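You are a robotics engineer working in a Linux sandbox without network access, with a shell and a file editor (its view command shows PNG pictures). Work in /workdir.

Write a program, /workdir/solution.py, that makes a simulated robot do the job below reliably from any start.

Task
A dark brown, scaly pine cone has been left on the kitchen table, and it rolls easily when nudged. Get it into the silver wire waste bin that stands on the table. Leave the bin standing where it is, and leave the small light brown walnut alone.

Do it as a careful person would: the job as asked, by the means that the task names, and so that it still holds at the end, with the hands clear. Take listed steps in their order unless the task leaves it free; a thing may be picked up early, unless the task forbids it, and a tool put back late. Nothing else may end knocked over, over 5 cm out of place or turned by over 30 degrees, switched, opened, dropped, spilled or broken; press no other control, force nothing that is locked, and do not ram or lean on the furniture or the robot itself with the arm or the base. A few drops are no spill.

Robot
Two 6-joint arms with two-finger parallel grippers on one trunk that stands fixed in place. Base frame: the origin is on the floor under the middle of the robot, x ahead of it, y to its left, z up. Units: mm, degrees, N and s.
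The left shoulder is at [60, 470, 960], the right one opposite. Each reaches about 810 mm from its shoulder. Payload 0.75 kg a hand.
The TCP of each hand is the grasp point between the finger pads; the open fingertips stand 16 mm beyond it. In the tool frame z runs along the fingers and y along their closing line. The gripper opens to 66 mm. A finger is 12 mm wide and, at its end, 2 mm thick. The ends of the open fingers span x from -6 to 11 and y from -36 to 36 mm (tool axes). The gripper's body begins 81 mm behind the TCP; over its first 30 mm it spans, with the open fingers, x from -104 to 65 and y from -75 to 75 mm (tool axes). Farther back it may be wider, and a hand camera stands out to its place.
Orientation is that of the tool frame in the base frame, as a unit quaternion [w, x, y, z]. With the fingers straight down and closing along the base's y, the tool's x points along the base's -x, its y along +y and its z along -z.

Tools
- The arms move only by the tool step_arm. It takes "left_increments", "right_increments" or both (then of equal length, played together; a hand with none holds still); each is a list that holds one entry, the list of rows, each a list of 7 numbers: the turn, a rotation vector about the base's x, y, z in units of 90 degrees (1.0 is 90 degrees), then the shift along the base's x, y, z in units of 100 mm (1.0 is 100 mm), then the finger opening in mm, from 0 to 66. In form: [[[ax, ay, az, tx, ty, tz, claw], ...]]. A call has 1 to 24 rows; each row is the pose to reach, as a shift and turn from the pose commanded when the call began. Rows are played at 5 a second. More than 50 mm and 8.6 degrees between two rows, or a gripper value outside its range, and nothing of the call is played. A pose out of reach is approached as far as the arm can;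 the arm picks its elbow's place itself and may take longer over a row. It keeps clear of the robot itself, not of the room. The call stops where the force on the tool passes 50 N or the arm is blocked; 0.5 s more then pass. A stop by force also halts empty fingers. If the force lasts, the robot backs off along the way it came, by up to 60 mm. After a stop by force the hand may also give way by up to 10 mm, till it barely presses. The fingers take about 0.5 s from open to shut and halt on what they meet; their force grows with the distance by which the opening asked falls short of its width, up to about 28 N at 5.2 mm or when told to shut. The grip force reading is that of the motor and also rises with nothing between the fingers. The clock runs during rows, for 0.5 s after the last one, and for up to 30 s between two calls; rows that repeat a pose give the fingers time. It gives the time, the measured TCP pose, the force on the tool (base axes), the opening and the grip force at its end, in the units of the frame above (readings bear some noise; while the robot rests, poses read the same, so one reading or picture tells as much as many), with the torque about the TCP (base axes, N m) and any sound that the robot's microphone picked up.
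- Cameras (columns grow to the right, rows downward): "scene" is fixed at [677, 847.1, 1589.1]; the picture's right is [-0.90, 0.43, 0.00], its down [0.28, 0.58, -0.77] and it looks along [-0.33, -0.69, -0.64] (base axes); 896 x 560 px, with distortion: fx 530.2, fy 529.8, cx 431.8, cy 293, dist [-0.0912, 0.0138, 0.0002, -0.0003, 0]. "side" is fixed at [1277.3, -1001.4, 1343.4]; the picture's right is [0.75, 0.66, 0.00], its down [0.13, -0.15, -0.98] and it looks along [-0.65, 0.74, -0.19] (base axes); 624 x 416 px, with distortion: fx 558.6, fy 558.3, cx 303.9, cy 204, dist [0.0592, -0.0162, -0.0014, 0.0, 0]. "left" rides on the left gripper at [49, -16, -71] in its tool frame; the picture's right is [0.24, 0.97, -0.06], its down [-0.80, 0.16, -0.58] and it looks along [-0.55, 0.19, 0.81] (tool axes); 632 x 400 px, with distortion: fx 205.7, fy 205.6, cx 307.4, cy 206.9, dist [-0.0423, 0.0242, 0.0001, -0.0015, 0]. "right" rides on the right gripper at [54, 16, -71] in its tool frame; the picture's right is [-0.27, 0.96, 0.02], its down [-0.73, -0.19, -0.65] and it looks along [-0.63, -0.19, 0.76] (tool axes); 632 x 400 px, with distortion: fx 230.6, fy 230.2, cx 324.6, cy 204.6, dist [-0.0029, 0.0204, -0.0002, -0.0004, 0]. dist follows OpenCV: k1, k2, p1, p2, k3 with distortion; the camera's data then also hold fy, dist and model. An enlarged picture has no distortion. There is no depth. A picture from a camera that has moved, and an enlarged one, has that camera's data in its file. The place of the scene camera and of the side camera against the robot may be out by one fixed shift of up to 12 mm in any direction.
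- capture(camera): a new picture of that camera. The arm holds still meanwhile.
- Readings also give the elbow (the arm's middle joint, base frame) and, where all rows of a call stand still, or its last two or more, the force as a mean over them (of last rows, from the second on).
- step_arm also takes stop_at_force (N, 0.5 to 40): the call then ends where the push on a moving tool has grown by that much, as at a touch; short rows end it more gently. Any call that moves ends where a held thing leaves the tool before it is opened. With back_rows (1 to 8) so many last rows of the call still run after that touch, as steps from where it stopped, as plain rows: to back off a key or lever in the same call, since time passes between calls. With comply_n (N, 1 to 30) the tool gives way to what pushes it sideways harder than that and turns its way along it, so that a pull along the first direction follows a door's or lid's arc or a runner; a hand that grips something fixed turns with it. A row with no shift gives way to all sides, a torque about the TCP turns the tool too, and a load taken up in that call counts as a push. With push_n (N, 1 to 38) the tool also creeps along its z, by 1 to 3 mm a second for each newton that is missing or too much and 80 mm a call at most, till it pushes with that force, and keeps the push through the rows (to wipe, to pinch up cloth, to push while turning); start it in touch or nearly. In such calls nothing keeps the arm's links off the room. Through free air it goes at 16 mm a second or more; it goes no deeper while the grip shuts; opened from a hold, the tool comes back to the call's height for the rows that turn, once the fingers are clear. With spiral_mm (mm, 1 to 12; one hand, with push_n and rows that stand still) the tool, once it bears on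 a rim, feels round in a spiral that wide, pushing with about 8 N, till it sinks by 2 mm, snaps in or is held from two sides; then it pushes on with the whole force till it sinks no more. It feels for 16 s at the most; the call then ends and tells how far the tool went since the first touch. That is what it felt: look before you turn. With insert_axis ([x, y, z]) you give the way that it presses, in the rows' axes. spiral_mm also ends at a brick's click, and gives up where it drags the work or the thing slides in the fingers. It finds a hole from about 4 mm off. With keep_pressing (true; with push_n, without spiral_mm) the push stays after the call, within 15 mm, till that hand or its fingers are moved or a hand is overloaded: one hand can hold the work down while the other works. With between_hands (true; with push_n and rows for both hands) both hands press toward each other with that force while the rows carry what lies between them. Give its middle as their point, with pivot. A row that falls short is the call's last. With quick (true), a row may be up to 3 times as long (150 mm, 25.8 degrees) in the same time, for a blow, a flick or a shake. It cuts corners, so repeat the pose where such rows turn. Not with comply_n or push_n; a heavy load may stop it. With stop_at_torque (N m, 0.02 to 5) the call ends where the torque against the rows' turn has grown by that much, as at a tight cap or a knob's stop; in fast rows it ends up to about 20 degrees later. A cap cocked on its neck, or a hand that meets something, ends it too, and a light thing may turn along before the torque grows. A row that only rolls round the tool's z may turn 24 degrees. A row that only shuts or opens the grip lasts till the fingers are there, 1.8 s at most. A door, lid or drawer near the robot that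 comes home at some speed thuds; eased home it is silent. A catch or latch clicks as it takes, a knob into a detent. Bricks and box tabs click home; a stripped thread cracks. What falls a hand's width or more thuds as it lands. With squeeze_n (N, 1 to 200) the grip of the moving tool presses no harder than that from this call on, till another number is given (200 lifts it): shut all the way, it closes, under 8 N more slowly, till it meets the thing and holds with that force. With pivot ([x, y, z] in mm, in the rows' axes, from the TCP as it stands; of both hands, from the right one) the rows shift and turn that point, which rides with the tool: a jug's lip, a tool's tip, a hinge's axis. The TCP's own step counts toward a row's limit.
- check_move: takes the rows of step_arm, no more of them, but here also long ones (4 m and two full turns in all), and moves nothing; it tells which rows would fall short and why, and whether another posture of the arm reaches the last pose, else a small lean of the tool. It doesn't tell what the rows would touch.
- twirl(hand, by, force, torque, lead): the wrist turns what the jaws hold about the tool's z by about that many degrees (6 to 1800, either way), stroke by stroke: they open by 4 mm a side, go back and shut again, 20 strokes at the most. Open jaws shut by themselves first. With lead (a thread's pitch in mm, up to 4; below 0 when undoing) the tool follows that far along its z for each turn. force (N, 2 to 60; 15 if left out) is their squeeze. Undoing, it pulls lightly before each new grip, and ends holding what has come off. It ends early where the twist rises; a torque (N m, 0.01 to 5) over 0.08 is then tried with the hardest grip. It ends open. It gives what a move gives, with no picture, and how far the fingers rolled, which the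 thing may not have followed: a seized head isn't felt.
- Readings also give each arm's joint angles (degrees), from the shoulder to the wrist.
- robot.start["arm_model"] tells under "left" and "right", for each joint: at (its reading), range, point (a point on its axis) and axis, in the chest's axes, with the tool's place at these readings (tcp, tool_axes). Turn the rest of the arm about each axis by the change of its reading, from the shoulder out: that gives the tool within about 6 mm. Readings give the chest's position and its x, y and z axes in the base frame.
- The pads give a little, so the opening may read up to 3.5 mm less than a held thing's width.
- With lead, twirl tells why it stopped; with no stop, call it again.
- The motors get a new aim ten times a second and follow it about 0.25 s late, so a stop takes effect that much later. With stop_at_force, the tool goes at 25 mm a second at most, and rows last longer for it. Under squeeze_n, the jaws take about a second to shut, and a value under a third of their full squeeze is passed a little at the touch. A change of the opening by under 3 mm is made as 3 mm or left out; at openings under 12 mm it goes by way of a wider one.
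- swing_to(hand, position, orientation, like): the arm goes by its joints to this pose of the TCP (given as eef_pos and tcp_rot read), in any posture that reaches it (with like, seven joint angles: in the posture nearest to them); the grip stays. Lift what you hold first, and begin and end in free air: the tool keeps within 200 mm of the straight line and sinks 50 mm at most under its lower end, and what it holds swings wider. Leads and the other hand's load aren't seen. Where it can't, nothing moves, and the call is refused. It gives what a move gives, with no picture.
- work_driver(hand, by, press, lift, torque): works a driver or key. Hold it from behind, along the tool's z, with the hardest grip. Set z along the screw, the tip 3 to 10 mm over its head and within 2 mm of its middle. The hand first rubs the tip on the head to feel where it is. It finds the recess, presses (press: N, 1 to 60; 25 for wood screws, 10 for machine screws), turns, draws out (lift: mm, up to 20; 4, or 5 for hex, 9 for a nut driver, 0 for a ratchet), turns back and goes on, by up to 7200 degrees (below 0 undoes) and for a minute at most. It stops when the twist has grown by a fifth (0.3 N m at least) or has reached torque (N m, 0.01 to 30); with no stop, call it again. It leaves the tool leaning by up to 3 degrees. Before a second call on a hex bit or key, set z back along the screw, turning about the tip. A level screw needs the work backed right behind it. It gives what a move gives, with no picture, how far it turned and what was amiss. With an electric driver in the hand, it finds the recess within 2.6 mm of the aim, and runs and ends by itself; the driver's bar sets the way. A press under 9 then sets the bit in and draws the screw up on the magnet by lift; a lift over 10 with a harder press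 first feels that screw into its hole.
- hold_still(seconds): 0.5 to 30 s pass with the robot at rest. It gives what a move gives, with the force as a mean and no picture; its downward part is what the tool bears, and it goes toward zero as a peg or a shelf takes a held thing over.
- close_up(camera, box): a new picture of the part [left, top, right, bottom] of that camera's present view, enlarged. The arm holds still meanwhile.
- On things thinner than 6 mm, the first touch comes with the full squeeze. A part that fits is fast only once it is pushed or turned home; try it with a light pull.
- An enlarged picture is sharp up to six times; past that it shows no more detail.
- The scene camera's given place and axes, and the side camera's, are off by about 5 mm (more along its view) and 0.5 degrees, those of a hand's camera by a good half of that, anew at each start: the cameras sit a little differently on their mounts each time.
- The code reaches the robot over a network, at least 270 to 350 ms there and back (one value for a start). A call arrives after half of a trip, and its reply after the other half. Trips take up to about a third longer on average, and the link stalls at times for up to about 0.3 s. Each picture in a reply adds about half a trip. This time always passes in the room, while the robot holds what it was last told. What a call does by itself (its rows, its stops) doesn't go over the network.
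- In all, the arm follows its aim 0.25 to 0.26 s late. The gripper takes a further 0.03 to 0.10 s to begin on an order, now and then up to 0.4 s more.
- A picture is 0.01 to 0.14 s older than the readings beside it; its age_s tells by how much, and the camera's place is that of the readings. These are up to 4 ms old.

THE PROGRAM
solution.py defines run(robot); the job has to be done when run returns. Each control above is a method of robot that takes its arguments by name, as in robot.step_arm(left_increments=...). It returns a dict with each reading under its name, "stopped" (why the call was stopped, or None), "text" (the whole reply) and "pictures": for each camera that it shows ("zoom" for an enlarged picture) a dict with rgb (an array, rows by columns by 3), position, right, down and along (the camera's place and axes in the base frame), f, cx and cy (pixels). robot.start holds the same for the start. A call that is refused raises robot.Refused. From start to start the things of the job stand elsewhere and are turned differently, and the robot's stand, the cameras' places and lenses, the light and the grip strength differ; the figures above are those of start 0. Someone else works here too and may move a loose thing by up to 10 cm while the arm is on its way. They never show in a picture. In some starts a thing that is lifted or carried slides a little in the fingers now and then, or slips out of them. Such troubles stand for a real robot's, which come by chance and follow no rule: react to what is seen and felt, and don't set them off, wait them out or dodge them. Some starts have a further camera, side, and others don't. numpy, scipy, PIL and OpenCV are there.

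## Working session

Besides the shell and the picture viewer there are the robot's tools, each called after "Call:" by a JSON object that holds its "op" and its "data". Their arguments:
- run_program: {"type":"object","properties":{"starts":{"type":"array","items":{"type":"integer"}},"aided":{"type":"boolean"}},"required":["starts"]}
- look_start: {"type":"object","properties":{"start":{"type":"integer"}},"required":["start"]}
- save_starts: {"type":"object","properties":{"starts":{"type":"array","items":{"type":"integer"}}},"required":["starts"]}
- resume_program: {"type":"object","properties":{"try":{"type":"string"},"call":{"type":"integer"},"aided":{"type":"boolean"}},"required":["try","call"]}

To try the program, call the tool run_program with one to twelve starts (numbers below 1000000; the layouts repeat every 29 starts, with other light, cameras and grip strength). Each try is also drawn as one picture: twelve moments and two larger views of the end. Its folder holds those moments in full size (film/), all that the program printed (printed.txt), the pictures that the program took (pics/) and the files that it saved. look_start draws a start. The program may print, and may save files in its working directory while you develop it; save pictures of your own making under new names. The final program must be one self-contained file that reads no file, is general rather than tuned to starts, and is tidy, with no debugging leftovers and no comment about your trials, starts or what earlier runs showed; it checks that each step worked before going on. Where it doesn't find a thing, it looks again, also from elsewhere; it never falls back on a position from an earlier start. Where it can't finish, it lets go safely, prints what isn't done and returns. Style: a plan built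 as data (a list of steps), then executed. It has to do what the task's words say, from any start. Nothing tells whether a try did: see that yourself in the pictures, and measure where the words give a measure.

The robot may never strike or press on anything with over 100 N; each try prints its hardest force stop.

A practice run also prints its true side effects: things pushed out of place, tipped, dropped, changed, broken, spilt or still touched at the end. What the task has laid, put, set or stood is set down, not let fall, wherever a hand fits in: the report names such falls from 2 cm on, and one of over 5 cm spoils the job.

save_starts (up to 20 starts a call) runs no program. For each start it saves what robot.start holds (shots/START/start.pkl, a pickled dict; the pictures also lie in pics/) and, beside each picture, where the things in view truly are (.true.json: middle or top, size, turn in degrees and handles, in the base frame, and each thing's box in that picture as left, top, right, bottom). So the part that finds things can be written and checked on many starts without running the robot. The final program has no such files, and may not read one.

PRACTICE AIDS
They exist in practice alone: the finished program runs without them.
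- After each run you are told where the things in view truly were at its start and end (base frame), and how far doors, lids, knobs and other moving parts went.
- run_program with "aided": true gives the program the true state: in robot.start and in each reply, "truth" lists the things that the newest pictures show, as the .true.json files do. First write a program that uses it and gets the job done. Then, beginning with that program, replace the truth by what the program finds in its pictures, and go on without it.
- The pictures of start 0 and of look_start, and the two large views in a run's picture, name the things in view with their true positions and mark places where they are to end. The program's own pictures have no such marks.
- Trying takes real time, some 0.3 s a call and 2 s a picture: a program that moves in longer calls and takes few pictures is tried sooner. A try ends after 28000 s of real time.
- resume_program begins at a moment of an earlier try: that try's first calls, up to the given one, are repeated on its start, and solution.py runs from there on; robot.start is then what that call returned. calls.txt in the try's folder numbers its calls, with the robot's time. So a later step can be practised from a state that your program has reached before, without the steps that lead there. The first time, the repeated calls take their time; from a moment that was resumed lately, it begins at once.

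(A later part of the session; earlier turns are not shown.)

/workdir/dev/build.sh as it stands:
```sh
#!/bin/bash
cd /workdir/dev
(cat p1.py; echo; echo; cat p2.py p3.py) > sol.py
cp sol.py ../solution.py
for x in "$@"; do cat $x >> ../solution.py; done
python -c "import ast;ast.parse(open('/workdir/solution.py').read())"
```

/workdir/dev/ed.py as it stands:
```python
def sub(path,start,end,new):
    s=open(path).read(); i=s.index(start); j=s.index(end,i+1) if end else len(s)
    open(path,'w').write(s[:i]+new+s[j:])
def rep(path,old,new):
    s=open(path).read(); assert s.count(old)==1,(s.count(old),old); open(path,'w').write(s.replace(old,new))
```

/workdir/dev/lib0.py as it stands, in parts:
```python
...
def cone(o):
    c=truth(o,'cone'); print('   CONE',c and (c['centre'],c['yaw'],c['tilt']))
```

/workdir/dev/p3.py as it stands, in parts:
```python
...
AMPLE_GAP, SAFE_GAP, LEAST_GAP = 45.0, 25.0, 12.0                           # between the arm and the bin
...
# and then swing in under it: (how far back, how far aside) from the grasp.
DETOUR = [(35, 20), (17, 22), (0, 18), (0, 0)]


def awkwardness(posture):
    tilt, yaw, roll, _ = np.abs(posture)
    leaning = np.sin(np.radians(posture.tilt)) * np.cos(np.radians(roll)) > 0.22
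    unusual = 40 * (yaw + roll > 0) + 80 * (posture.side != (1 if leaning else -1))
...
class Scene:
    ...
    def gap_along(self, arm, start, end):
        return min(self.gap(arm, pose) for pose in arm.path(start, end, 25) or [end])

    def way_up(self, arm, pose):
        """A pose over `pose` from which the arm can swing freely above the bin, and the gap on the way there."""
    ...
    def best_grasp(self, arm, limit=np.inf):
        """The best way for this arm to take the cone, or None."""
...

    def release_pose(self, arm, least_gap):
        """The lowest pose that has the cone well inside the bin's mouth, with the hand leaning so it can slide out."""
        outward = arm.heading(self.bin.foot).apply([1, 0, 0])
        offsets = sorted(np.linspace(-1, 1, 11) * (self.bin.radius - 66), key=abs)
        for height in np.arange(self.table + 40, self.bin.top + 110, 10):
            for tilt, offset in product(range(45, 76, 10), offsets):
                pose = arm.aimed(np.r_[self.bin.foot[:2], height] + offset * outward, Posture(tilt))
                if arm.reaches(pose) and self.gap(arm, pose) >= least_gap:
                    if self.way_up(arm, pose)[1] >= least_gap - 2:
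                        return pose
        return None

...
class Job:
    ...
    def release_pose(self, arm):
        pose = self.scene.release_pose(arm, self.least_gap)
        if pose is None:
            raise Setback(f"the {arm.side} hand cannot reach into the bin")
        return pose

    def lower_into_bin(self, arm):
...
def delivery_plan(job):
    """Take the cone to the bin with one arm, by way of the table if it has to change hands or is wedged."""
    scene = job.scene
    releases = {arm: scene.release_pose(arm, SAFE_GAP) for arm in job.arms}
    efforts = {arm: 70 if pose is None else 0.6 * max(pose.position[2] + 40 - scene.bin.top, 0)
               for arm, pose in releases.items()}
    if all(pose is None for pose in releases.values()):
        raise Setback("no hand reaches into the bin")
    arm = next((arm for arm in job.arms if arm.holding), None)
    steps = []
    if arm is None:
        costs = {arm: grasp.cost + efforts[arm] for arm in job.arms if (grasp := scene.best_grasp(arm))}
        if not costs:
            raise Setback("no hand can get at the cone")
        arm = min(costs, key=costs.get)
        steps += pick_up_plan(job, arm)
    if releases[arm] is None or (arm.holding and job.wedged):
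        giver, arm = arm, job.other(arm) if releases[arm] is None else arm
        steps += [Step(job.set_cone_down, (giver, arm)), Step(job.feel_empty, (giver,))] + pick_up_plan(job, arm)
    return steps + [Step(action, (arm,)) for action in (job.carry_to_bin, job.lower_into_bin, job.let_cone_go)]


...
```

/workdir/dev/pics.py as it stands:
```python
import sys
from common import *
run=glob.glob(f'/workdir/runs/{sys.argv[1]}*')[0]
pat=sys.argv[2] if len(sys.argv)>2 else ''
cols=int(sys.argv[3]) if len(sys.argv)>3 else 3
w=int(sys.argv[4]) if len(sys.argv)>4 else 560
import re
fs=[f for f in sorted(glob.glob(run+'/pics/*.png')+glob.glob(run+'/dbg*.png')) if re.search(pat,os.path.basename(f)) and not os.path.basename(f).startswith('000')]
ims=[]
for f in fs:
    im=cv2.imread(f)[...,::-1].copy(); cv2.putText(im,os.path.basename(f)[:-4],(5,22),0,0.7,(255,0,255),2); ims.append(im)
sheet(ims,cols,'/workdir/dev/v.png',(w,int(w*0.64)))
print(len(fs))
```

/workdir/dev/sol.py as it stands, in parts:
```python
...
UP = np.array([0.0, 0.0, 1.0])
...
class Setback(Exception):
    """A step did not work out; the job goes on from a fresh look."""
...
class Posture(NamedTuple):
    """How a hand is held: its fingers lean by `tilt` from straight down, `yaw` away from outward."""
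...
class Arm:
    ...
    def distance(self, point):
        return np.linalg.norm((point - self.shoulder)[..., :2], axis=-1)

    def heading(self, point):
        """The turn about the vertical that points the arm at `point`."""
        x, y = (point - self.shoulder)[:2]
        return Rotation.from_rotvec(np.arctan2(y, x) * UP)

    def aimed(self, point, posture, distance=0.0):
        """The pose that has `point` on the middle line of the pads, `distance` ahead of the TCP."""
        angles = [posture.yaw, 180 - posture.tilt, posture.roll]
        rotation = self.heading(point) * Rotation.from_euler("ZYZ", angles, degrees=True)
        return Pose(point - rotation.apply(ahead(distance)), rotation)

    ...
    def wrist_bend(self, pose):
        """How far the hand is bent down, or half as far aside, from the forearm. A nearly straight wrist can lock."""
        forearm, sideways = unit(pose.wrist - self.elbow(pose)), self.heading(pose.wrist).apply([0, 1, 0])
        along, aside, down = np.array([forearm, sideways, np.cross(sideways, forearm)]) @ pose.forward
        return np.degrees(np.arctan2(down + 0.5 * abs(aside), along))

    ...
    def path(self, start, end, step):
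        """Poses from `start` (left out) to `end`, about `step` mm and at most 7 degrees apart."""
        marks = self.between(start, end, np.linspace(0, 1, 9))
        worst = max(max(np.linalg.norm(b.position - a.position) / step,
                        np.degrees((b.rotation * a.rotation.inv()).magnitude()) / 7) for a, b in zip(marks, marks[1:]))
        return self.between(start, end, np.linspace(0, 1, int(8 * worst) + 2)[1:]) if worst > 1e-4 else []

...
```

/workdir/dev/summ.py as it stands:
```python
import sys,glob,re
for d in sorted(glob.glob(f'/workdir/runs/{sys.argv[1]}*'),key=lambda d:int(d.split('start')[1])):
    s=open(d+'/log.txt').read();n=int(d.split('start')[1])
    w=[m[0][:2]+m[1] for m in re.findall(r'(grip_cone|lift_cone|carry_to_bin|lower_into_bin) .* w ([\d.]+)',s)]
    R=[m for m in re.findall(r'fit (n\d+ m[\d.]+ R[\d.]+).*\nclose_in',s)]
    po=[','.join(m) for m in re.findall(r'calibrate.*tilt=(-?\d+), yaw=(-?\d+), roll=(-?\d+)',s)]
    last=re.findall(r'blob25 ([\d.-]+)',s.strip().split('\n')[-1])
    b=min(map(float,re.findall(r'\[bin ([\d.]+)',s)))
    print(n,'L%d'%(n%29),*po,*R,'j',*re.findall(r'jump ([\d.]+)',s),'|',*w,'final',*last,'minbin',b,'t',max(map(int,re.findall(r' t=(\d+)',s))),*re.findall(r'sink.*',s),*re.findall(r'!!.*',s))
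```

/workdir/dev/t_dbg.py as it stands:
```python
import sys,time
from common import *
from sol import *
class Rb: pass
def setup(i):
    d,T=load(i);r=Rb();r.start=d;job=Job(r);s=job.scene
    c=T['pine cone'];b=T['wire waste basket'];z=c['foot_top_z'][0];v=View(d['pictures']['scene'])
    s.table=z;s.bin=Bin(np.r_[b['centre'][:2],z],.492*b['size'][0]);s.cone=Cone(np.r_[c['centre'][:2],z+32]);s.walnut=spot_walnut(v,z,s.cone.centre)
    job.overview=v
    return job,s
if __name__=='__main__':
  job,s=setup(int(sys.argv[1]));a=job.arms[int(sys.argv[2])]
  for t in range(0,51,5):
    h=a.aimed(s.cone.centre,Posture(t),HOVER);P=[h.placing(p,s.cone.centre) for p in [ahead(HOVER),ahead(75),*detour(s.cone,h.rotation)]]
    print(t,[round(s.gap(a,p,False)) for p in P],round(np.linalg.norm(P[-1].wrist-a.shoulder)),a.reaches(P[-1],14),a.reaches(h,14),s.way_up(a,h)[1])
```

View /workdir/dev/v.png

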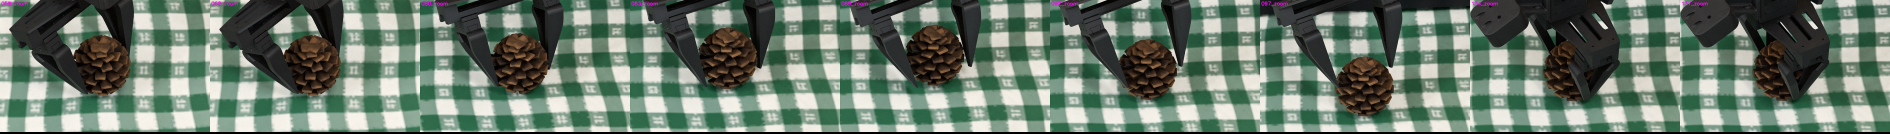

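```bash
cd /workdir/dev; python - <<'E'
from ed import *
rep('p3.py','''DETOUR = [(35, 20), (17, 22), (0, 18), (0, 0)]
''','''DETOUR = [(35, 20), (17, 22), (0, 18), (0, 0)]
# For the same reason it has to slide out sideways: from a leaning hand, or from a level one if it fits tightly.
LEANING = [Posture(tilt) for tilt in (45, 55, 65, 75)]
LEVEL = [Posture(80, yaw) for yaw in (0, -30, 30, -60, 60)]
TIGHT_FIT = 62.5
''')
rep('p3.py','''    def release_pose(self, arm, least_gap):
        """The lowest pose that has the cone well inside the bin's mouth, with the hand leaning so it can slide out."""
''','''    def release_pose(self, arm, least_gap, postures):
        """The lowest pose, in one of `postures`, that has the cone well inside the bin's mouth; or None."""
''')
rep('p3.py','''            for tilt, offset in product(range(45, 76, 10), offsets):
                pose = arm.aimed(np.r_[self.bin.foot[:2], height] + offset * outward, Posture(tilt))
''','''            for posture, offset in product(postures, offsets):
                pose = arm.aimed(np.r_[self.bin.foot[:2], height] + offset * outward, posture)
''')
rep('p3.py','''        pose = self.scene.release_pose(arm, self.least_gap)
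        if pose is None:
            raise Setback(f"the {arm.side} hand cannot reach into the bin")
        return pose
''','''        for postures in [LEVEL, LEANING] if arm.width > TIGHT_FIT else [LEANING]:
            pose = self.scene.release_pose(arm, self.least_gap, postures)
            if pose is not None:
                return pose
        raise Setback(f"the {arm.side} hand cannot reach into the bin")
''')
rep('p3.py','scene.release_pose(arm, SAFE_GAP)','scene.release_pose(arm, SAFE_GAP, LEANING)')
E
./build.sh xlog.py
cat > t_rel.py <<'E'
from t_dbg import *
for i in range(29):
    job,s=setup(i);o=[i]
    for a in job.arms:
      o.append('| %s %d'%(a.side[0],a.distance(s.bin.foot)))
      g=s.best_grasp(a)
      for P in (LEANING,LEVEL):
        p=s.release_pose(a,SAFE_GAP,P)
        if p is None: o.append('-');continue
        e=(a.heading(p.position).inv()*p.rotation).as_euler('ZYZ',degrees=True)
        up=s.way_up(a,p)[0]
        st=a.home if g is None else s.way_up(a,a.aimed(s.cone.centre+55*UP,g.posture))[0]
        mb=min(a.wrist_bend(q) for q in a.path(st,up,25)+a.path(up,a.home,25));mg=min(s.gap_along(a,st,up),s.gap_along(a,up,a.home))
        o.append('[h%+d o%d y%d t%d bend%d/%d gap%d]'%(p.position[2]-s.bin.top,a.distance(p.position)-a.distance(s.bin.foot),round(e[0]),round(180-e[1]),a.wrist_bend(p),mb,mg))
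    print(*o)
E
python t_rel.py
```

```text
0 | l 502 [h-83 o53 y0 t45 bend16/50 gap66] [h+37 o51 y-30 t80 bend13/28 gap72] | r 934 - -
1 | l 501 [h-83 o53 y0 t45 bend18/52 gap75] [h+37 o51 y-30 t80 bend15/29 gap71] | r 831 - -
2 | l 666 [h-71 o49 y0 t45 bend41/18 gap68] [h+39 o47 y-30 t80 bend25/40 gap71] | r 667 [h-71 o49 y0 t45 bend42/18 gap76] [h+39 o47 y-30 t80 bend26/41 gap83]
3 | l 667 [h-70 o45 y0 t45 bend40/16 gap66] [h+40 o53 y-30 t80 bend27/17 gap66] | r 770 [h+50 o-50 y0 t55 bend44/26 gap51] [h+90 o-52 y-30 t80 bend33/34 gap63]
4 | l 451 [h-79 o52 y0 t45 bend11/46 gap72] [h+42 o37 y-30 t80 bend12/11 gap77] | r 693 [h-28 o39 y0 t55 bend34/25 gap65] [h+42 o62 y0 t80 bend5/15 gap69]
5 | l 502 [h-83 o53 y0 t45 bend16/50 gap66] [h+37 o51 y-30 t80 bend13/28 gap75] | r 818 [h+77 o-62 y0 t75 bend23/24 gap74] [h+87 o-63 y0 t80 bend14/16 gap78]
6 | l 634 [h-80 o43 y0 t45 bend34/41 gap63] [h+40 o27 y-30 t80 bend22/36 gap69] | r 588 [h-90 o56 y0 t45 bend27/35 gap63] [h+40 o27 y-30 t80 bend18/31 gap76]
7 | l 557 [h-81 o53 y0 t45 bend23/58 gap70] [h+40 o38 y-30 t80 bend16/30 gap74] | r 635 [h-81 o53 y0 t45 bend36/43 gap44] [h+40 o38 y-30 t80 bend23/37 gap49]
8 | l 906 - - | r 428 [h-78 o48 y0 t45 bend9/35 gap65] [h+42 o46 y-30 t80 bend12/24 gap67]
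9 | l 452 [h-75 o47 y0 t45 bend11/19 gap69] [h+45 o45 y-30 t80 bend12/13 gap66] | r 759 [h+45 o-53 y0 t55 bend41/25 gap51] [h+95 o0 y0 t80 bend16/15 gap53]
10 | l 843 - - | r 602 [h-79 o52 y0 t45 bend29/35 gap47] [h+42 o37 y-30 t80 bend19/32 gap56]
11 | l 1351 - - | r 486 [h-74 o38 y0 t45 bend15/49 gap66] [h+36 o60 y-30 t80 bend13/28 gap72]
12 | l 678 [h-68 o29 y0 t45 bend45/23 gap59] [h+42 o67 y0 t80 bend6/17 gap59] | r 573 [h-88 o55 y0 t45 bend26/64 gap69] [h+32 o66 y-30 t80 bend20/34 gap72]
13 | l 440 [h-66 o43 y0 t45 bend10/43 gap65] [h+45 o51 y-30 t80 bend10/25 gap81] | r 916 - -
14 | l 519 [h-69 o44 y0 t45 bend15/19 gap68] [h+41 o53 y-30 t80 bend10/15 gap66] | r 695 [h-28 o44 y0 t55 bend33/31 gap41] [h+51 o42 y-30 t80 bend31/37 gap45]
15 | l 719 [h+0 o28 y0 t65 bend28/18 gap67] [h+40 o27 y0 t80 bend6/18 gap67] | r 1179 - -
16 | l 541 [h-76 o47 y0 t45 bend18/51 gap66] [h+44 o45 y-30 t80 bend14/27 gap77] | r 856 - -
17 | l 552 [h-85 o54 y0 t45 bend21/56 gap77] [h+35 o52 y-30 t80 bend15/29 gap75] | r 823 - [h+85 o-64 y0 t80 bend15/17 gap82]
18 | l 446 [h-66 o43 y0 t45 bend8/41 gap66] [h+45 o51 y-30 t80 bend8/23 gap75] | r 844 - -
19 | l 496 [h-83 o53 y0 t45 bend17/51 gap72] [h+37 o51 y-30 t80 bend14/28 gap72] | r 704 [h-12 o52 y0 t65 bend27/18 gap55] [h+37 o51 y0 t80 bend6/17 gap55]
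20 | l 579 [h-77 o48 y0 t45 bend23/34 gap71] [h+43 o45 y-30 t80 bend16/9 gap71] | r 806 [h+83 o-55 y0 t75 bend19/19 gap73] [h+93 o-44 y0 t80 bend15/14 gap75]
21 | l 555 [h-75 o39 y0 t45 bend19/51 gap76] [h+35 o61 y-30 t80 bend14/28 gap79] | r 689 [h-45 o50 y0 t55 bend33/25 gap42] [h+45 o36 y-30 t80 bend29/36 gap43]
22 | l 700 [h-3 o51 y0 t65 bend22/20 gap65] [h+67 o50 y0 t80 bend5/19 gap65] | r 464 [h-53 o42 y0 t45 bend14/43 gap79] [h+47 o50 y-30 t80 bend11/24 gap82]
23 | l 477 [h-80 o49 y0 t45 bend11/44 gap65] [h+40 o46 y-30 t80 bend10/24 gap64] | r 753 [h+49 o-32 y0 t55 bend45/27 gap40] [h+80 o12 y0 t80 bend13/14 gap39]
24 | l 665 [h-76 o42 y0 t45 bend41/20 gap72] [h+34 o52 y-30 t80 bend28/38 gap73] | r 716 [h-5 o40 y0 t65 bend27/17 gap70] [h+34 o52 y0 t80 bend9/20 gap70]
25 | l 536 [h-83 o53 y0 t45 bend21/41 gap65] [h+37 o51 y-30 t80 bend16/29 gap69] | r 840 - -
26 | l 455 [h-71 o49 y0 t45 bend11/44 gap78] [h+39 o47 y-30 t80 bend10/25 gap79] | r 676 [h-61 o37 y0 t45 bend43/18 gap49] [h+39 o47 y-30 t80 bend28/36 gap55]
27 | l 581 [h-81 o53 y0 t45 bend27/25 gap69] [h+40 o38 y-30 t80 bend18/22 gap66] | r 885 - -
28 | l 468 [h-76 o47 y0 t45 bend12/33 gap69] [h+44 o45 y-30 t80 bend12/4 gap6] | r 825 - -
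```

```bash
cd /workdir/dev; sed -i 's/for yaw in (0, -30, 30, -60, 60)/for yaw in (-30, 30, 0, -60, 60)/' p3.py; ./build.sh xlog.py; for r in 015 018 023 025; do python summ.py $r | grep -E "(gr|li|ca|lo)6[3-6]" | cut -c1-200; done
```

```text
117 L1 35,0,0 -15,0,0 n32 m0.65 R33.2 n48 m0.47 R33.8 j 3.7 1.6 0.5 5.9 3.3 0.3 | gr64.0 li62.6 gr59.4 li58.9 ca58.9 lo57.5 final 0.80 0.00 0.80 minbin 0.204 t 177 sink 16.5 13.3 11.1 9.2 6.4 4.0 1.7 
122 L6 15,0,0 n45 m0.54 R32.7 j 4.9 3.1 1.3 | gr63.0 li63.0 ca63.0 lo63.0 ca65.0 lo65.0 ca64.8 lo64.8 ca64.8 lo64.8 ca64.8 lo64.8 ca64.8 lo64.8 final minbin 0.117 t 268 sink 16.7 14.2 11.6 9.5 7.5 4.9
137 L21 0,0,0 n48 m0.42 R32.2 j 9.6 1.3 0.6 | gr63.0 li62.6 ca62.6 lo62.6 final 0.77 0.10 0.77 minbin 0.198 t 97
138 L22 0,0,0 n48 m0.49 R33.2 j 8.7 0.5 1.2 | gr63.3 li63.3 ca63.0 lo61.0 final 0.66 0.24 0.66 minbin 0.17 t 95
2005 L4 10,0,45 n48 m0.39 R31.6 j 7.5 0.6 0.3 | gr63.2 final minbin 0.205 t 91 !! DROP [325.3 -62.2 818.6] !! lift_cone Setback('the cone slipped out of the fingers') !! clear_hand Setback('the right 
```

Call:
{"op": "run_program", "data": {"starts": [175,122,204,233,262,291,180,209,238,184,187,197]}}

```text
start 175: the program ran to its end; ended at 197 s after 117 calls; force stops 0; side effects: none; picture: runs/032_start175/film.png
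truly, at the start (base frame, mm): pine cone middle [581.0, -32.0, 793.0], turned 33.0 degrees; wire waste basket middle [502.0, 234.0, 899.0], turned -8.0 degrees
truly, at the end (base frame, mm): pine cone middle [546.0, 188.0, 798.0], turned 52.0 degrees; wire waste basket middle [503.0, 234.0, 899.0], turned -8.0 degrees
Done: the pine cone lies in the bin.

start 122: the program ran to its end; ended at 85 s after 41 calls; force stops 0; side effects: none; picture: runs/032_start122/film.png
truly, at the start (base frame, mm): pine cone middle [666.0, 390.0, 786.0], turned 40.0 degrees; wire waste basket middle [451.0, -30.0, 895.0], turned -170.0 degrees
truly, at the end (base frame, mm): pine cone middle [480.0, 11.0, 783.0], turned 6.0 degrees; wire waste basket middle [452.0, -30.0, 895.0], turned -170.0 degrees
Done: the pine cone lies in the bin.

start 204: the program ran to its end; ended at 197 s after 122 calls; force stops 0; side effects: none; picture: runs/032_start204/film.png
truly, at the start (base frame, mm): pine cone middle [581.0, -32.0, 793.0], turned 33.0 degrees; wire waste basket middle [502.0, 234.0, 899.0], turned -8.0 degrees
truly, at the end (base frame, mm): pine cone middle [550.0, 191.0, 798.0], turned 37.0 degrees; wire waste basket middle [502.0, 234.0, 899.0], turned -8.0 degrees
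Done: the pine cone lies in the bin.

start 233: the program ran to its end; ended at 184 s after 107 calls; force stops 0; side effects: none; picture: runs/032_start233/film.png
truly, at the start (base frame, mm): pine cone middle [581.0, -32.0, 793.0], turned 33.0 degrees; wire waste basket middle [502.0, 234.0, 899.0], turned -8.0 degrees
truly, at the end (base frame, mm): pine cone middle [548.0, 203.0, 798.0], turned 36.0 degrees; wire waste basket middle [502.0, 234.0, 899.0], turned -8.0 degrees
Done: the pine cone lies in the bin.

start 262: the program ran to its end; ended at 182 s after 104 calls; force stops 0; side effects: none; picture: runs/032_start262/film.png
truly, at the start (base frame, mm): pine cone middle [581.0, -32.0, 793.0], turned 33.0 degrees; wire waste basket middle [502.0, 234.0, 899.0], turned -8.0 degrees
truly, at the end (base frame, mm): pine cone middle [548.0, 192.0, 798.0], turned 48.0 degrees; wire waste basket middle [503.0, 234.0, 899.0], turned -8.0 degrees
Done: the pine cone lies in the bin.

start 291: the program ran to its end; ended at 223 s after 131 calls; force stops 0; side effects: none; picture: runs/032_start291/film.png
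truly, at the start (base frame, mm): pine cone middle [581.0, -32.0, 793.0], turned 33.0 degrees; wire waste basket middle [502.0, 234.0, 899.0], turned -8.0 degrees
truly, at the end (base frame, mm): pine cone middle [499.0, 226.0, 791.0], turned 60.0 degrees; wire waste basket middle [503.0, 234.0, 899.0], turned -8.0 degrees
Setback: the cone sticks between the fingers.
Done: the pine cone lies in the bin.

start 180: the program ran to its end; ended at 88 s after 46 calls; force stops 0; side effects: none; picture: runs/032_start180/film.png
truly, at the start (base frame, mm): pine cone middle [666.0, 390.0, 786.0], turned 40.0 degrees; wire waste basket middle [451.0, -30.0, 895.0], turned -170.0 degrees
truly, at the end (base frame, mm): pine cone middle [479.0, -77.0, 791.0], turned -2.0 degrees; wire waste basket middle [452.0, -30.0, 895.0], turned -170.0 degrees
Done: the pine cone lies in the bin.

start 209: the program ran to its end; ended at 83 s after 38 calls; force stops 0; side effects: none; picture: runs/032_start209/film.png
truly, at the start (base frame, mm): pine cone middle [666.0, 390.0, 786.0], turned 40.0 degrees; wire waste basket middle [451.0, -30.0, 895.0], turned -170.0 degrees
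truly, at the end (base frame, mm): pine cone middle [407.0, -52.0, 783.0], turned -152.0 degrees; wire waste basket middle [452.0, -30.0, 895.0], turned -170.0 degrees
Done: the pine cone lies in the bin.

start 238: the program ran to its end; ended at 77 s after 38 calls; force stops 0; side effects: none; picture: runs/032_start238/film.png
truly, at the start (base frame, mm): pine cone middle [666.0, 390.0, 786.0], turned 40.0 degrees; wire waste basket middle [451.0, -30.0, 895.0], turned -170.0 degrees
truly, at the end (base frame, mm): pine cone middle [444.0, -17.0, 783.0], turned 42.0 degrees; wire waste basket middle [452.0, -30.0, 895.0], turned -170.0 degrees
Done: the pine cone lies in the bin.

start 184: the program ran to its end; ended at 88 s after 47 calls; force stops 0; side effects: none; picture: runs/032_start184/film.png
truly, at the start (base frame, mm): pine cone middle [334.0, -507.0, 789.0], turned 9.0 degrees; wire waste basket middle [591.0, -186.0, 890.0], turned -49.0 degrees
truly, at the end (base frame, mm): pine cone middle [586.0, -192.0, 785.0], turned 159.0 degrees; wire waste basket middle [591.0, -186.0, 890.0], turned -49.0 degrees; walnut middle [215.0, -596.0, 768.0], turned -43.0 degrees
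Done: the pine cone lies in the bin.

start 187: the program ran to its end; ended at 95 s after 51 calls; force stops 0; side effects: none; picture: runs/032_start187/film.png
truly, at the start (base frame, mm): pine cone middle [254.0, -41.0, 794.0], turned -117.0 degrees; wire waste basket middle [482.0, 344.0, 883.0], turned 92.0 degrees
truly, at the end (base frame, mm): pine cone middle [464.0, 295.0, 788.0], turned -118.0 degrees; wire waste basket middle [483.0, 344.0, 883.0], turned 92.0 degrees
Done: the pine cone lies in the bin.

start 197: the program ran to its end; ended at 113 s after 72 calls; force stops 0; side effects: none; picture: runs/032_start197/film.png
truly, at the start (base frame, mm): pine cone middle [256.0, -74.0, 780.0], turned 29.0 degrees; wire waste basket middle [440.0, 181.0, 876.0], turned 170.0 degrees
truly, at the end (base frame, mm): pine cone middle [465.0, 196.0, 774.0], turned 15.0 degrees; wire waste basket middle [441.0, 181.0, 876.0], turned 170.0 degrees
Done: the pine cone lies in the bin.
```

```bash
cd /workdir/dev; python summ.py 032; grep -c rock ../runs/032*/log.txt; grep -A4 "lower_into_bin" ../runs/032*/log.txt | cut -c1-150 | grep -v "let_cone\|shut 0.0\|^--"; cut -c1-220 ../runs/032_start291/log.txt | grep -v "track_bin" | sed -n '17,60p'
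```

```text
122 L6 15,0,0 n46 m0.50 R32.8 j 4.8 1.0 1.7 | gr62.4 li62.4 ca62.4 lo62.4 final 0.65 0.64 minbin 0.125 t 84
175 L1 35,0,0 5,0,0 n34 m0.52 R34.0 n48 m0.45 R33.5 j 5.9 1.5 0.4 8.3 1.4 0.5 | gr63.2 li61.4 gr61.4 li58.8 ca58.8 lo58.8 final 0.63 0.65 minbin 0.172 t 197 sink 16.0 13.8 11.8 8.6 5.7 3.6 2.9 2.5 2.6 tilt 38.7
180 L6 15,0,0 n48 m0.48 R32.7 j 4.3 2.4 0.5 | gr62.2 li62.2 ca62.2 lo62.2 final 0.66 0.72 minbin 0.256 t 88
184 L10 0,0,0 n45 m0.43 R33.3 j 6.1 2.8 0.5 | gr61.4 li60.2 ca58.6 lo58.6 final 0.81 0.81 minbin 0.226 t 87
187 L13 0,0,75 n45 m0.42 R33.5 j 7.1 0.4 1.6 | gr60.1 li60.1 ca60.1 lo60.1 final 0.84 0.85 minbin 0.186 t 94
197 L23 5,0,90 n47 m0.36 R33.1 j 7.8 4.7 3.5 | gr63.7 li63.7 ca63.7 lo63.7 final 0.83 0.85 minbin 0.202 t 112
204 L1 35,0,0 5,0,0 n33 m0.53 R33.4 n48 m0.44 R33.6 j 4.9 1.4 0.2 8.8 2.1 0.8 | gr63.5 li63.5 gr60.5 li60.5 ca60.5 lo60.5 final 0.57 0.57 minbin 0.16 t 197 sink 14.2 12.1 8.6 7.6 4.7 3.7 3.3 3.1 tilt 36.7
209 L6 10,0,0 n48 m0.56 R32.8 j 5.0 0.4 0.8 | gr62.3 li62.3 ca62.3 lo62.3 final 0.86 minbin 0.216 t 83
233 L1 40,0,0 5,0,0 n32 m0.53 R33.7 n48 m0.40 R33.7 j 2.8 3.0 1.6 5.6 2.1 1.3 | gr64.0 li61.0 gr59.5 li59.0 ca59.0 lo59.0 final 0.69 0.69 minbin 0.189 t 183 sink 12.6 10.3 8.4 7.2 6.4 5.1 3.7 1.8 1.0 0.8 -1.2 -1.8 -3.1 -3.9 -5.8 -6.3 -7.2 -7.3 tilt 41.3
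238 L6 10,0,0 n48 m0.52 R32.4 j 1.8 2.8 0.9 | gr62.6 li62.6 ca62.6 lo62.6 final 0.92 minbin 0.258 t 76
262 L1 35,0,0 5,0,0 n29 m0.72 R33.0 n48 m0.36 R33.4 j 10.6 3.3 1.2 3.6 2.1 0.4 | gr64.6 li63.8 gr62.3 li62.3 ca58.9 lo58.9 final 0.85 0.85 minbin 0.218 t 181 sink 14.0 11.8 10.2 7.2 4.1 3.2 2.9 1.0 0.9 tilt 37.9
291 L1 35,0,0 -10,0,0 n33 m0.58 R32.9 n48 m0.44 R34.3 j 15.3 4.1 1.2 1.8 0.9 0.3 | gr64.0 li64.0 gr61.1 li61.1 ca61.1 lo61.1 final 0.80 0.74 minbin 0.197 t 222 sink 13.2 11.0 8.0 6.2 3.7 1.9 1.6 1.3 tilt 36.8 sink 17.0 17.1 14.0 12.7 10.2 7.7 7.0 6.9 6.6 tilt 37.7
../runs/032_start122/log.txt:0
../runs/032_start175/log.txt:0
../runs/032_start180/log.txt:0
../runs/032_start184/log.txt:0
../runs/032_start187/log.txt:0
../runs/032_start197/log.txt:0
../runs/032_start204/log.txt:0
../runs/032_start209/log.txt:0
../runs/032_start233/log.txt:0
../runs/032_start238/log.txt:0
../runs/032_start262/log.txt:0
../runs/032_start291/log.txt:0
../runs/032_start122/log.txt:lower_into_bin 0.2s left t=69 [ 485.6  -51.4 1016.7] miss [-3.  -0.2 -1.5] w 62.4 
../runs/032_start122/log.txt-   open 66.0 thud T
../runs/032_start122/log.txt-   open 66.0  
../runs/032_start175/log.txt:lower_into_bin 0.1s left t=183 [531.3 205.7 953.4] miss [-2.4 -0.2 -0.1] w 58.8 
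../runs/032_start175/log.txt-   open 66.0 thud T
../runs/032_start175/log.txt-   open 66.0  
../runs/032_start180/log.txt:lower_into_bin 0.1s left t=72 [471.7 -60.5 946.9] miss [-4.1  0.1 -2. ] w 62.2 
../runs/032_start180/log.txt-   open 66.0 thud T
../runs/032_start180/log.txt-   shut 1.0  
../runs/032_start180/log.txt-   open 66.0  
../runs/032_start184/log.txt:lower_into_bin 0.1s right t=72 [ 633.9 -162.   944.1] miss [-1.5 -0.6 -1.6] w 58.6 
../runs/032_start184/log.txt-   open 65.9 thud T
../runs/032_start184/log.txt-clear_hand 0.0s left t=1 [ 331.   470.1 1188.2] miss [-3.   0.1 -1.8] w 65.9 
../runs/032_start187/log.txt:lower_into_bin 0.1s left t=81 [518.  329.6 949.7] miss [-2.4 -0.4  1.9] w 60.1 
../runs/032_start187/log.txt-   open 66.0 thud T
../runs/032_start187/log.txt-   open 66.0  
../runs/032_start197/log.txt:lower_into_bin 0.3s left t=99 [ 479.2  159.2 1052.1] miss [-2.8  1.1  3.4] w 63.7 
../runs/032_start197/log.txt-   open 65.9 thud T
../runs/032_start197/log.txt-   open 65.9  
../runs/032_start204/log.txt:lower_into_bin 0.1s left t=183 [541.5 208.9 955. ] miss [-2.2  0.1  1. ] w 60.5 
../runs/032_start204/log.txt-   open 65.9 thud T
../runs/032_start204/log.txt-   open 65.9  
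../runs/032_start209/log.txt:lower_into_bin 0.1s left t=66 [474.7 -49.1 950.2] miss [-3.9  0.2  0.1] w 62.3 
../runs/032_start209/log.txt-   open 66.0 thud T
../runs/032_start209/log.txt-   open 66.0  
../runs/032_start233/log.txt:lower_into_bin 0.1s left t=169 [542.  212.4 955.2] miss [-3.9  0.7  2.1] w 59.0 
../runs/032_start233/log.txt-   open 65.9 thud T
../runs/032_start233/log.txt-   open 65.9  
../runs/032_start238/log.txt:lower_into_bin 0.3s left t=62 [ 468.5  -60.3 1072.8] miss [-2.8  0.7  1.1] w 62.6 
../runs/032_start238/log.txt-   open 66.0 thud T
../runs/032_start238/log.txt-   open 66.0  
../runs/032_start262/log.txt:lower_into_bin 0.1s left t=167 [541.6 202.  956.2] miss [-1.4 -2.3  1.6] w 58.9 
../runs/032_start262/log.txt-   open 66.1 thud T
../runs/032_start262/log.txt-   open 66.1  
../runs/032_start291/log.txt:lower_into_bin 0.1s left t=208 [541.7 208.8 949.3] miss [-1.8 -1.9  1.1] w 61.1 
../runs/032_start291/log.txt-   open 65.9 thud T
../runs/032_start291/log.txt-   open 65.9  
   creep 7s [22.   0.  -0.4] miss [ 0.5 -0.4  0.1] tilt 42.7
   creep 7s [ 4.   0.  -0.4] miss [-1.7  0.1 -0.4] tilt 36.5
straddle_cone 0.1s right t=66 [579.1 -35.1 785.4] miss [-5.9 -2.4 -9.2] w 65.9 
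   shut 64.0  
 [blob25 0.40] calibrate 0.0s [495.8 232.6 756. ] R130.5 None None cone [577.4 -37.4 784.3] [ 0. -0.  1.] wal None Posture(tilt=35, yaw=0, roll=0, side=1)
grip_cone 0.0s right t=68 [578.9 -33.7 785.9] miss [-5.2 -1.2 -8.7] w 64.0 
lift_cone 0.0s right t=73 [ 586.7  -25.4 1106.2] miss [  6.1   0.1 -40.4] w 64.0 
   sink 13.2 11.0 8.0 6.2 3.7 1.9 1.6 1.3 tilt 36.8
   open 65.9  
   creep 3s [22.   0.  -0.4] miss [ 0.9 -0.3 -2.8] tilt 41.5
   creep 4s [26.   0.  16.6] miss [ 2.5 -0.1  0.8] tilt 43.8
   creep 3s [24.   0.  34.6] miss [-0.3 -0.9  0.8] tilt 42.4
set_cone_down 0.1s right t=101 [288.   23.2 901.4] miss [ -0.7  -2.2 -17.5] w 65.9 
   shut 65.0  
clear_hand 0.0s left t=1 [ 332.8  469.4 1187.8] miss [-1.2 -0.6 -2.2] w 65.9 
clear_hand 0.0s right t=105 [ 286.    28.  1116.7] miss [  2.8   1.6 -23.2] w 65.0 
 [bin 0.251] find_bin 4.3s [494.  228.7 756. ] R129.8 None None
find_cone 0.0s cone [330.   60.  784.3] [ 0. -0.  1.] wal None Posture(tilt=35, yaw=0, roll=0, side=1)
   sink 17.0 17.1 14.0 12.7 10.2 7.7 7.0 6.9 6.6 tilt 37.7
   open 65.9  
   creep 4s [22.   0.  -0.4] miss [-1.   0.7 -0.9] tilt 41.8
   creep 2s [26.   0.  16.6] miss [ 2.6  0.4 -1.1] tilt 42.3
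   creep 2s [24.   0.  34.6] miss [ 1.6 -0.3  0.9] tilt 41.4
set_cone_down 0.1s right t=137 [282.2  42.1 903. ] miss [  0.4  -1.6 -19.9] w 65.9 
   shut 0.0  
clear_hand 0.0s left t=1 [ 332.8  469.4 1187.8] miss [-1.2 -0.6 -2.2] w 65.9 
   open 65.9  
clear_hand 0.0s right t=150 [ 339.9 -470.9 1187.3] miss [ 5.9 -0.9 -2.7] w 65.9 
 [blob25 1.00]  [blob13 1.00]  m0.42 m0.42 m0.41 m0.43 m0.43 m0.43 m0.43hover_over_cone 4.6s left t=162 [343.5  36.7 927.5] miss [-3.1 -1.5 -3.9] w 65.9  cone [319.2  55.2 788. ] [ 0. -0.  1.] wal [ 540.5 -284.8  772. ] 
   creep 4s [ 4.  0. 90.] miss [-2.2 -0.4 -5.6] tilt 11.5
   fit n48 m0.36 R34.1 sl0.98 [318.1  56.1 786.9] [ 0. -0.  1.] [-2.2  1.2  0.6] jump 1.8
   creep 3s [ 4.  0. 55.] miss [-0.2  0.9  3. ] tilt 11.1
   fit n48 m0.37 R34.2 sl0.95 [319.5  57.3 786.4] [-0.  0.  1.] [-2.2  1.7  0.6] jump 0.9
   creep 3s [ 4.  0. 42.] miss [-0.5  0.4  2.8] tilt 10.7
   fit n48 m0.44 R34.3 sl0.94 [320.1  57.9 786.4] [-0.  0.  1.] [-2.3  1.8  0.6] jump 0.3
close_in 0.2s left t=177 [326.1  47.8 829.9] miss [-4.2 -1.9 -9.5] w 65.9 
   creep 3s [-16.   0.  32.] miss [-0.3 -0.2  1.2] tilt 15.2
   creep 3s [-18.   0.  14.] miss [ 1.4  0.3 -0.2] tilt 15.4
   creep 2s [-14.   0.  -3.] miss [0.1 0.1 0.6] tilt 14.9
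   creep 6s [ 4.  0. -3.] miss [-1.2 -0.  -1.9] tilt 10.3
straddle_cone 0.0s left t=190 [322.7  58.4 781.3] miss [-4.5  1.2 -1.7] w 65.9 
   shut 61.1  
 [blob25 0.92] calibrate 0.0s [497.1 234.7 755.4] R129.8 None [3. 6. 0.] cone [320.1  57.9 786.4] [-0.  0.  1.] wal [ 540.5 -284.8  772. ] Posture(tilt=-10, yaw=0, roll=0, side=-1)
grip_cone 0.0s left t=192 [321.8  56.9 781.2] miss [-3.7 -0.3 -1.8] w 61.1 
```

```bash
cd /workdir/dev; grep -l "calibrate.*wal None" ../runs/0{15,18,25,27,29,30,32}*/log.txt; echo; grep -l "calibrate.*None None" ../runs/0{18,25,27,29,30,32}*/log.txt; python pics.py 032_start291 '00[368]_scene|01._right' 2 800
```

```text
../runs/018_start117/log.txt
../runs/027_start2011/log.txt
../runs/032_start184/log.txt
../runs/032_start233/log.txt
../runs/032_start291/log.txt

../runs/018_start122/log.txt
../runs/030_start314159/log.txt
../runs/032_start122/log.txt
../runs/032_start291/log.txt
5
```

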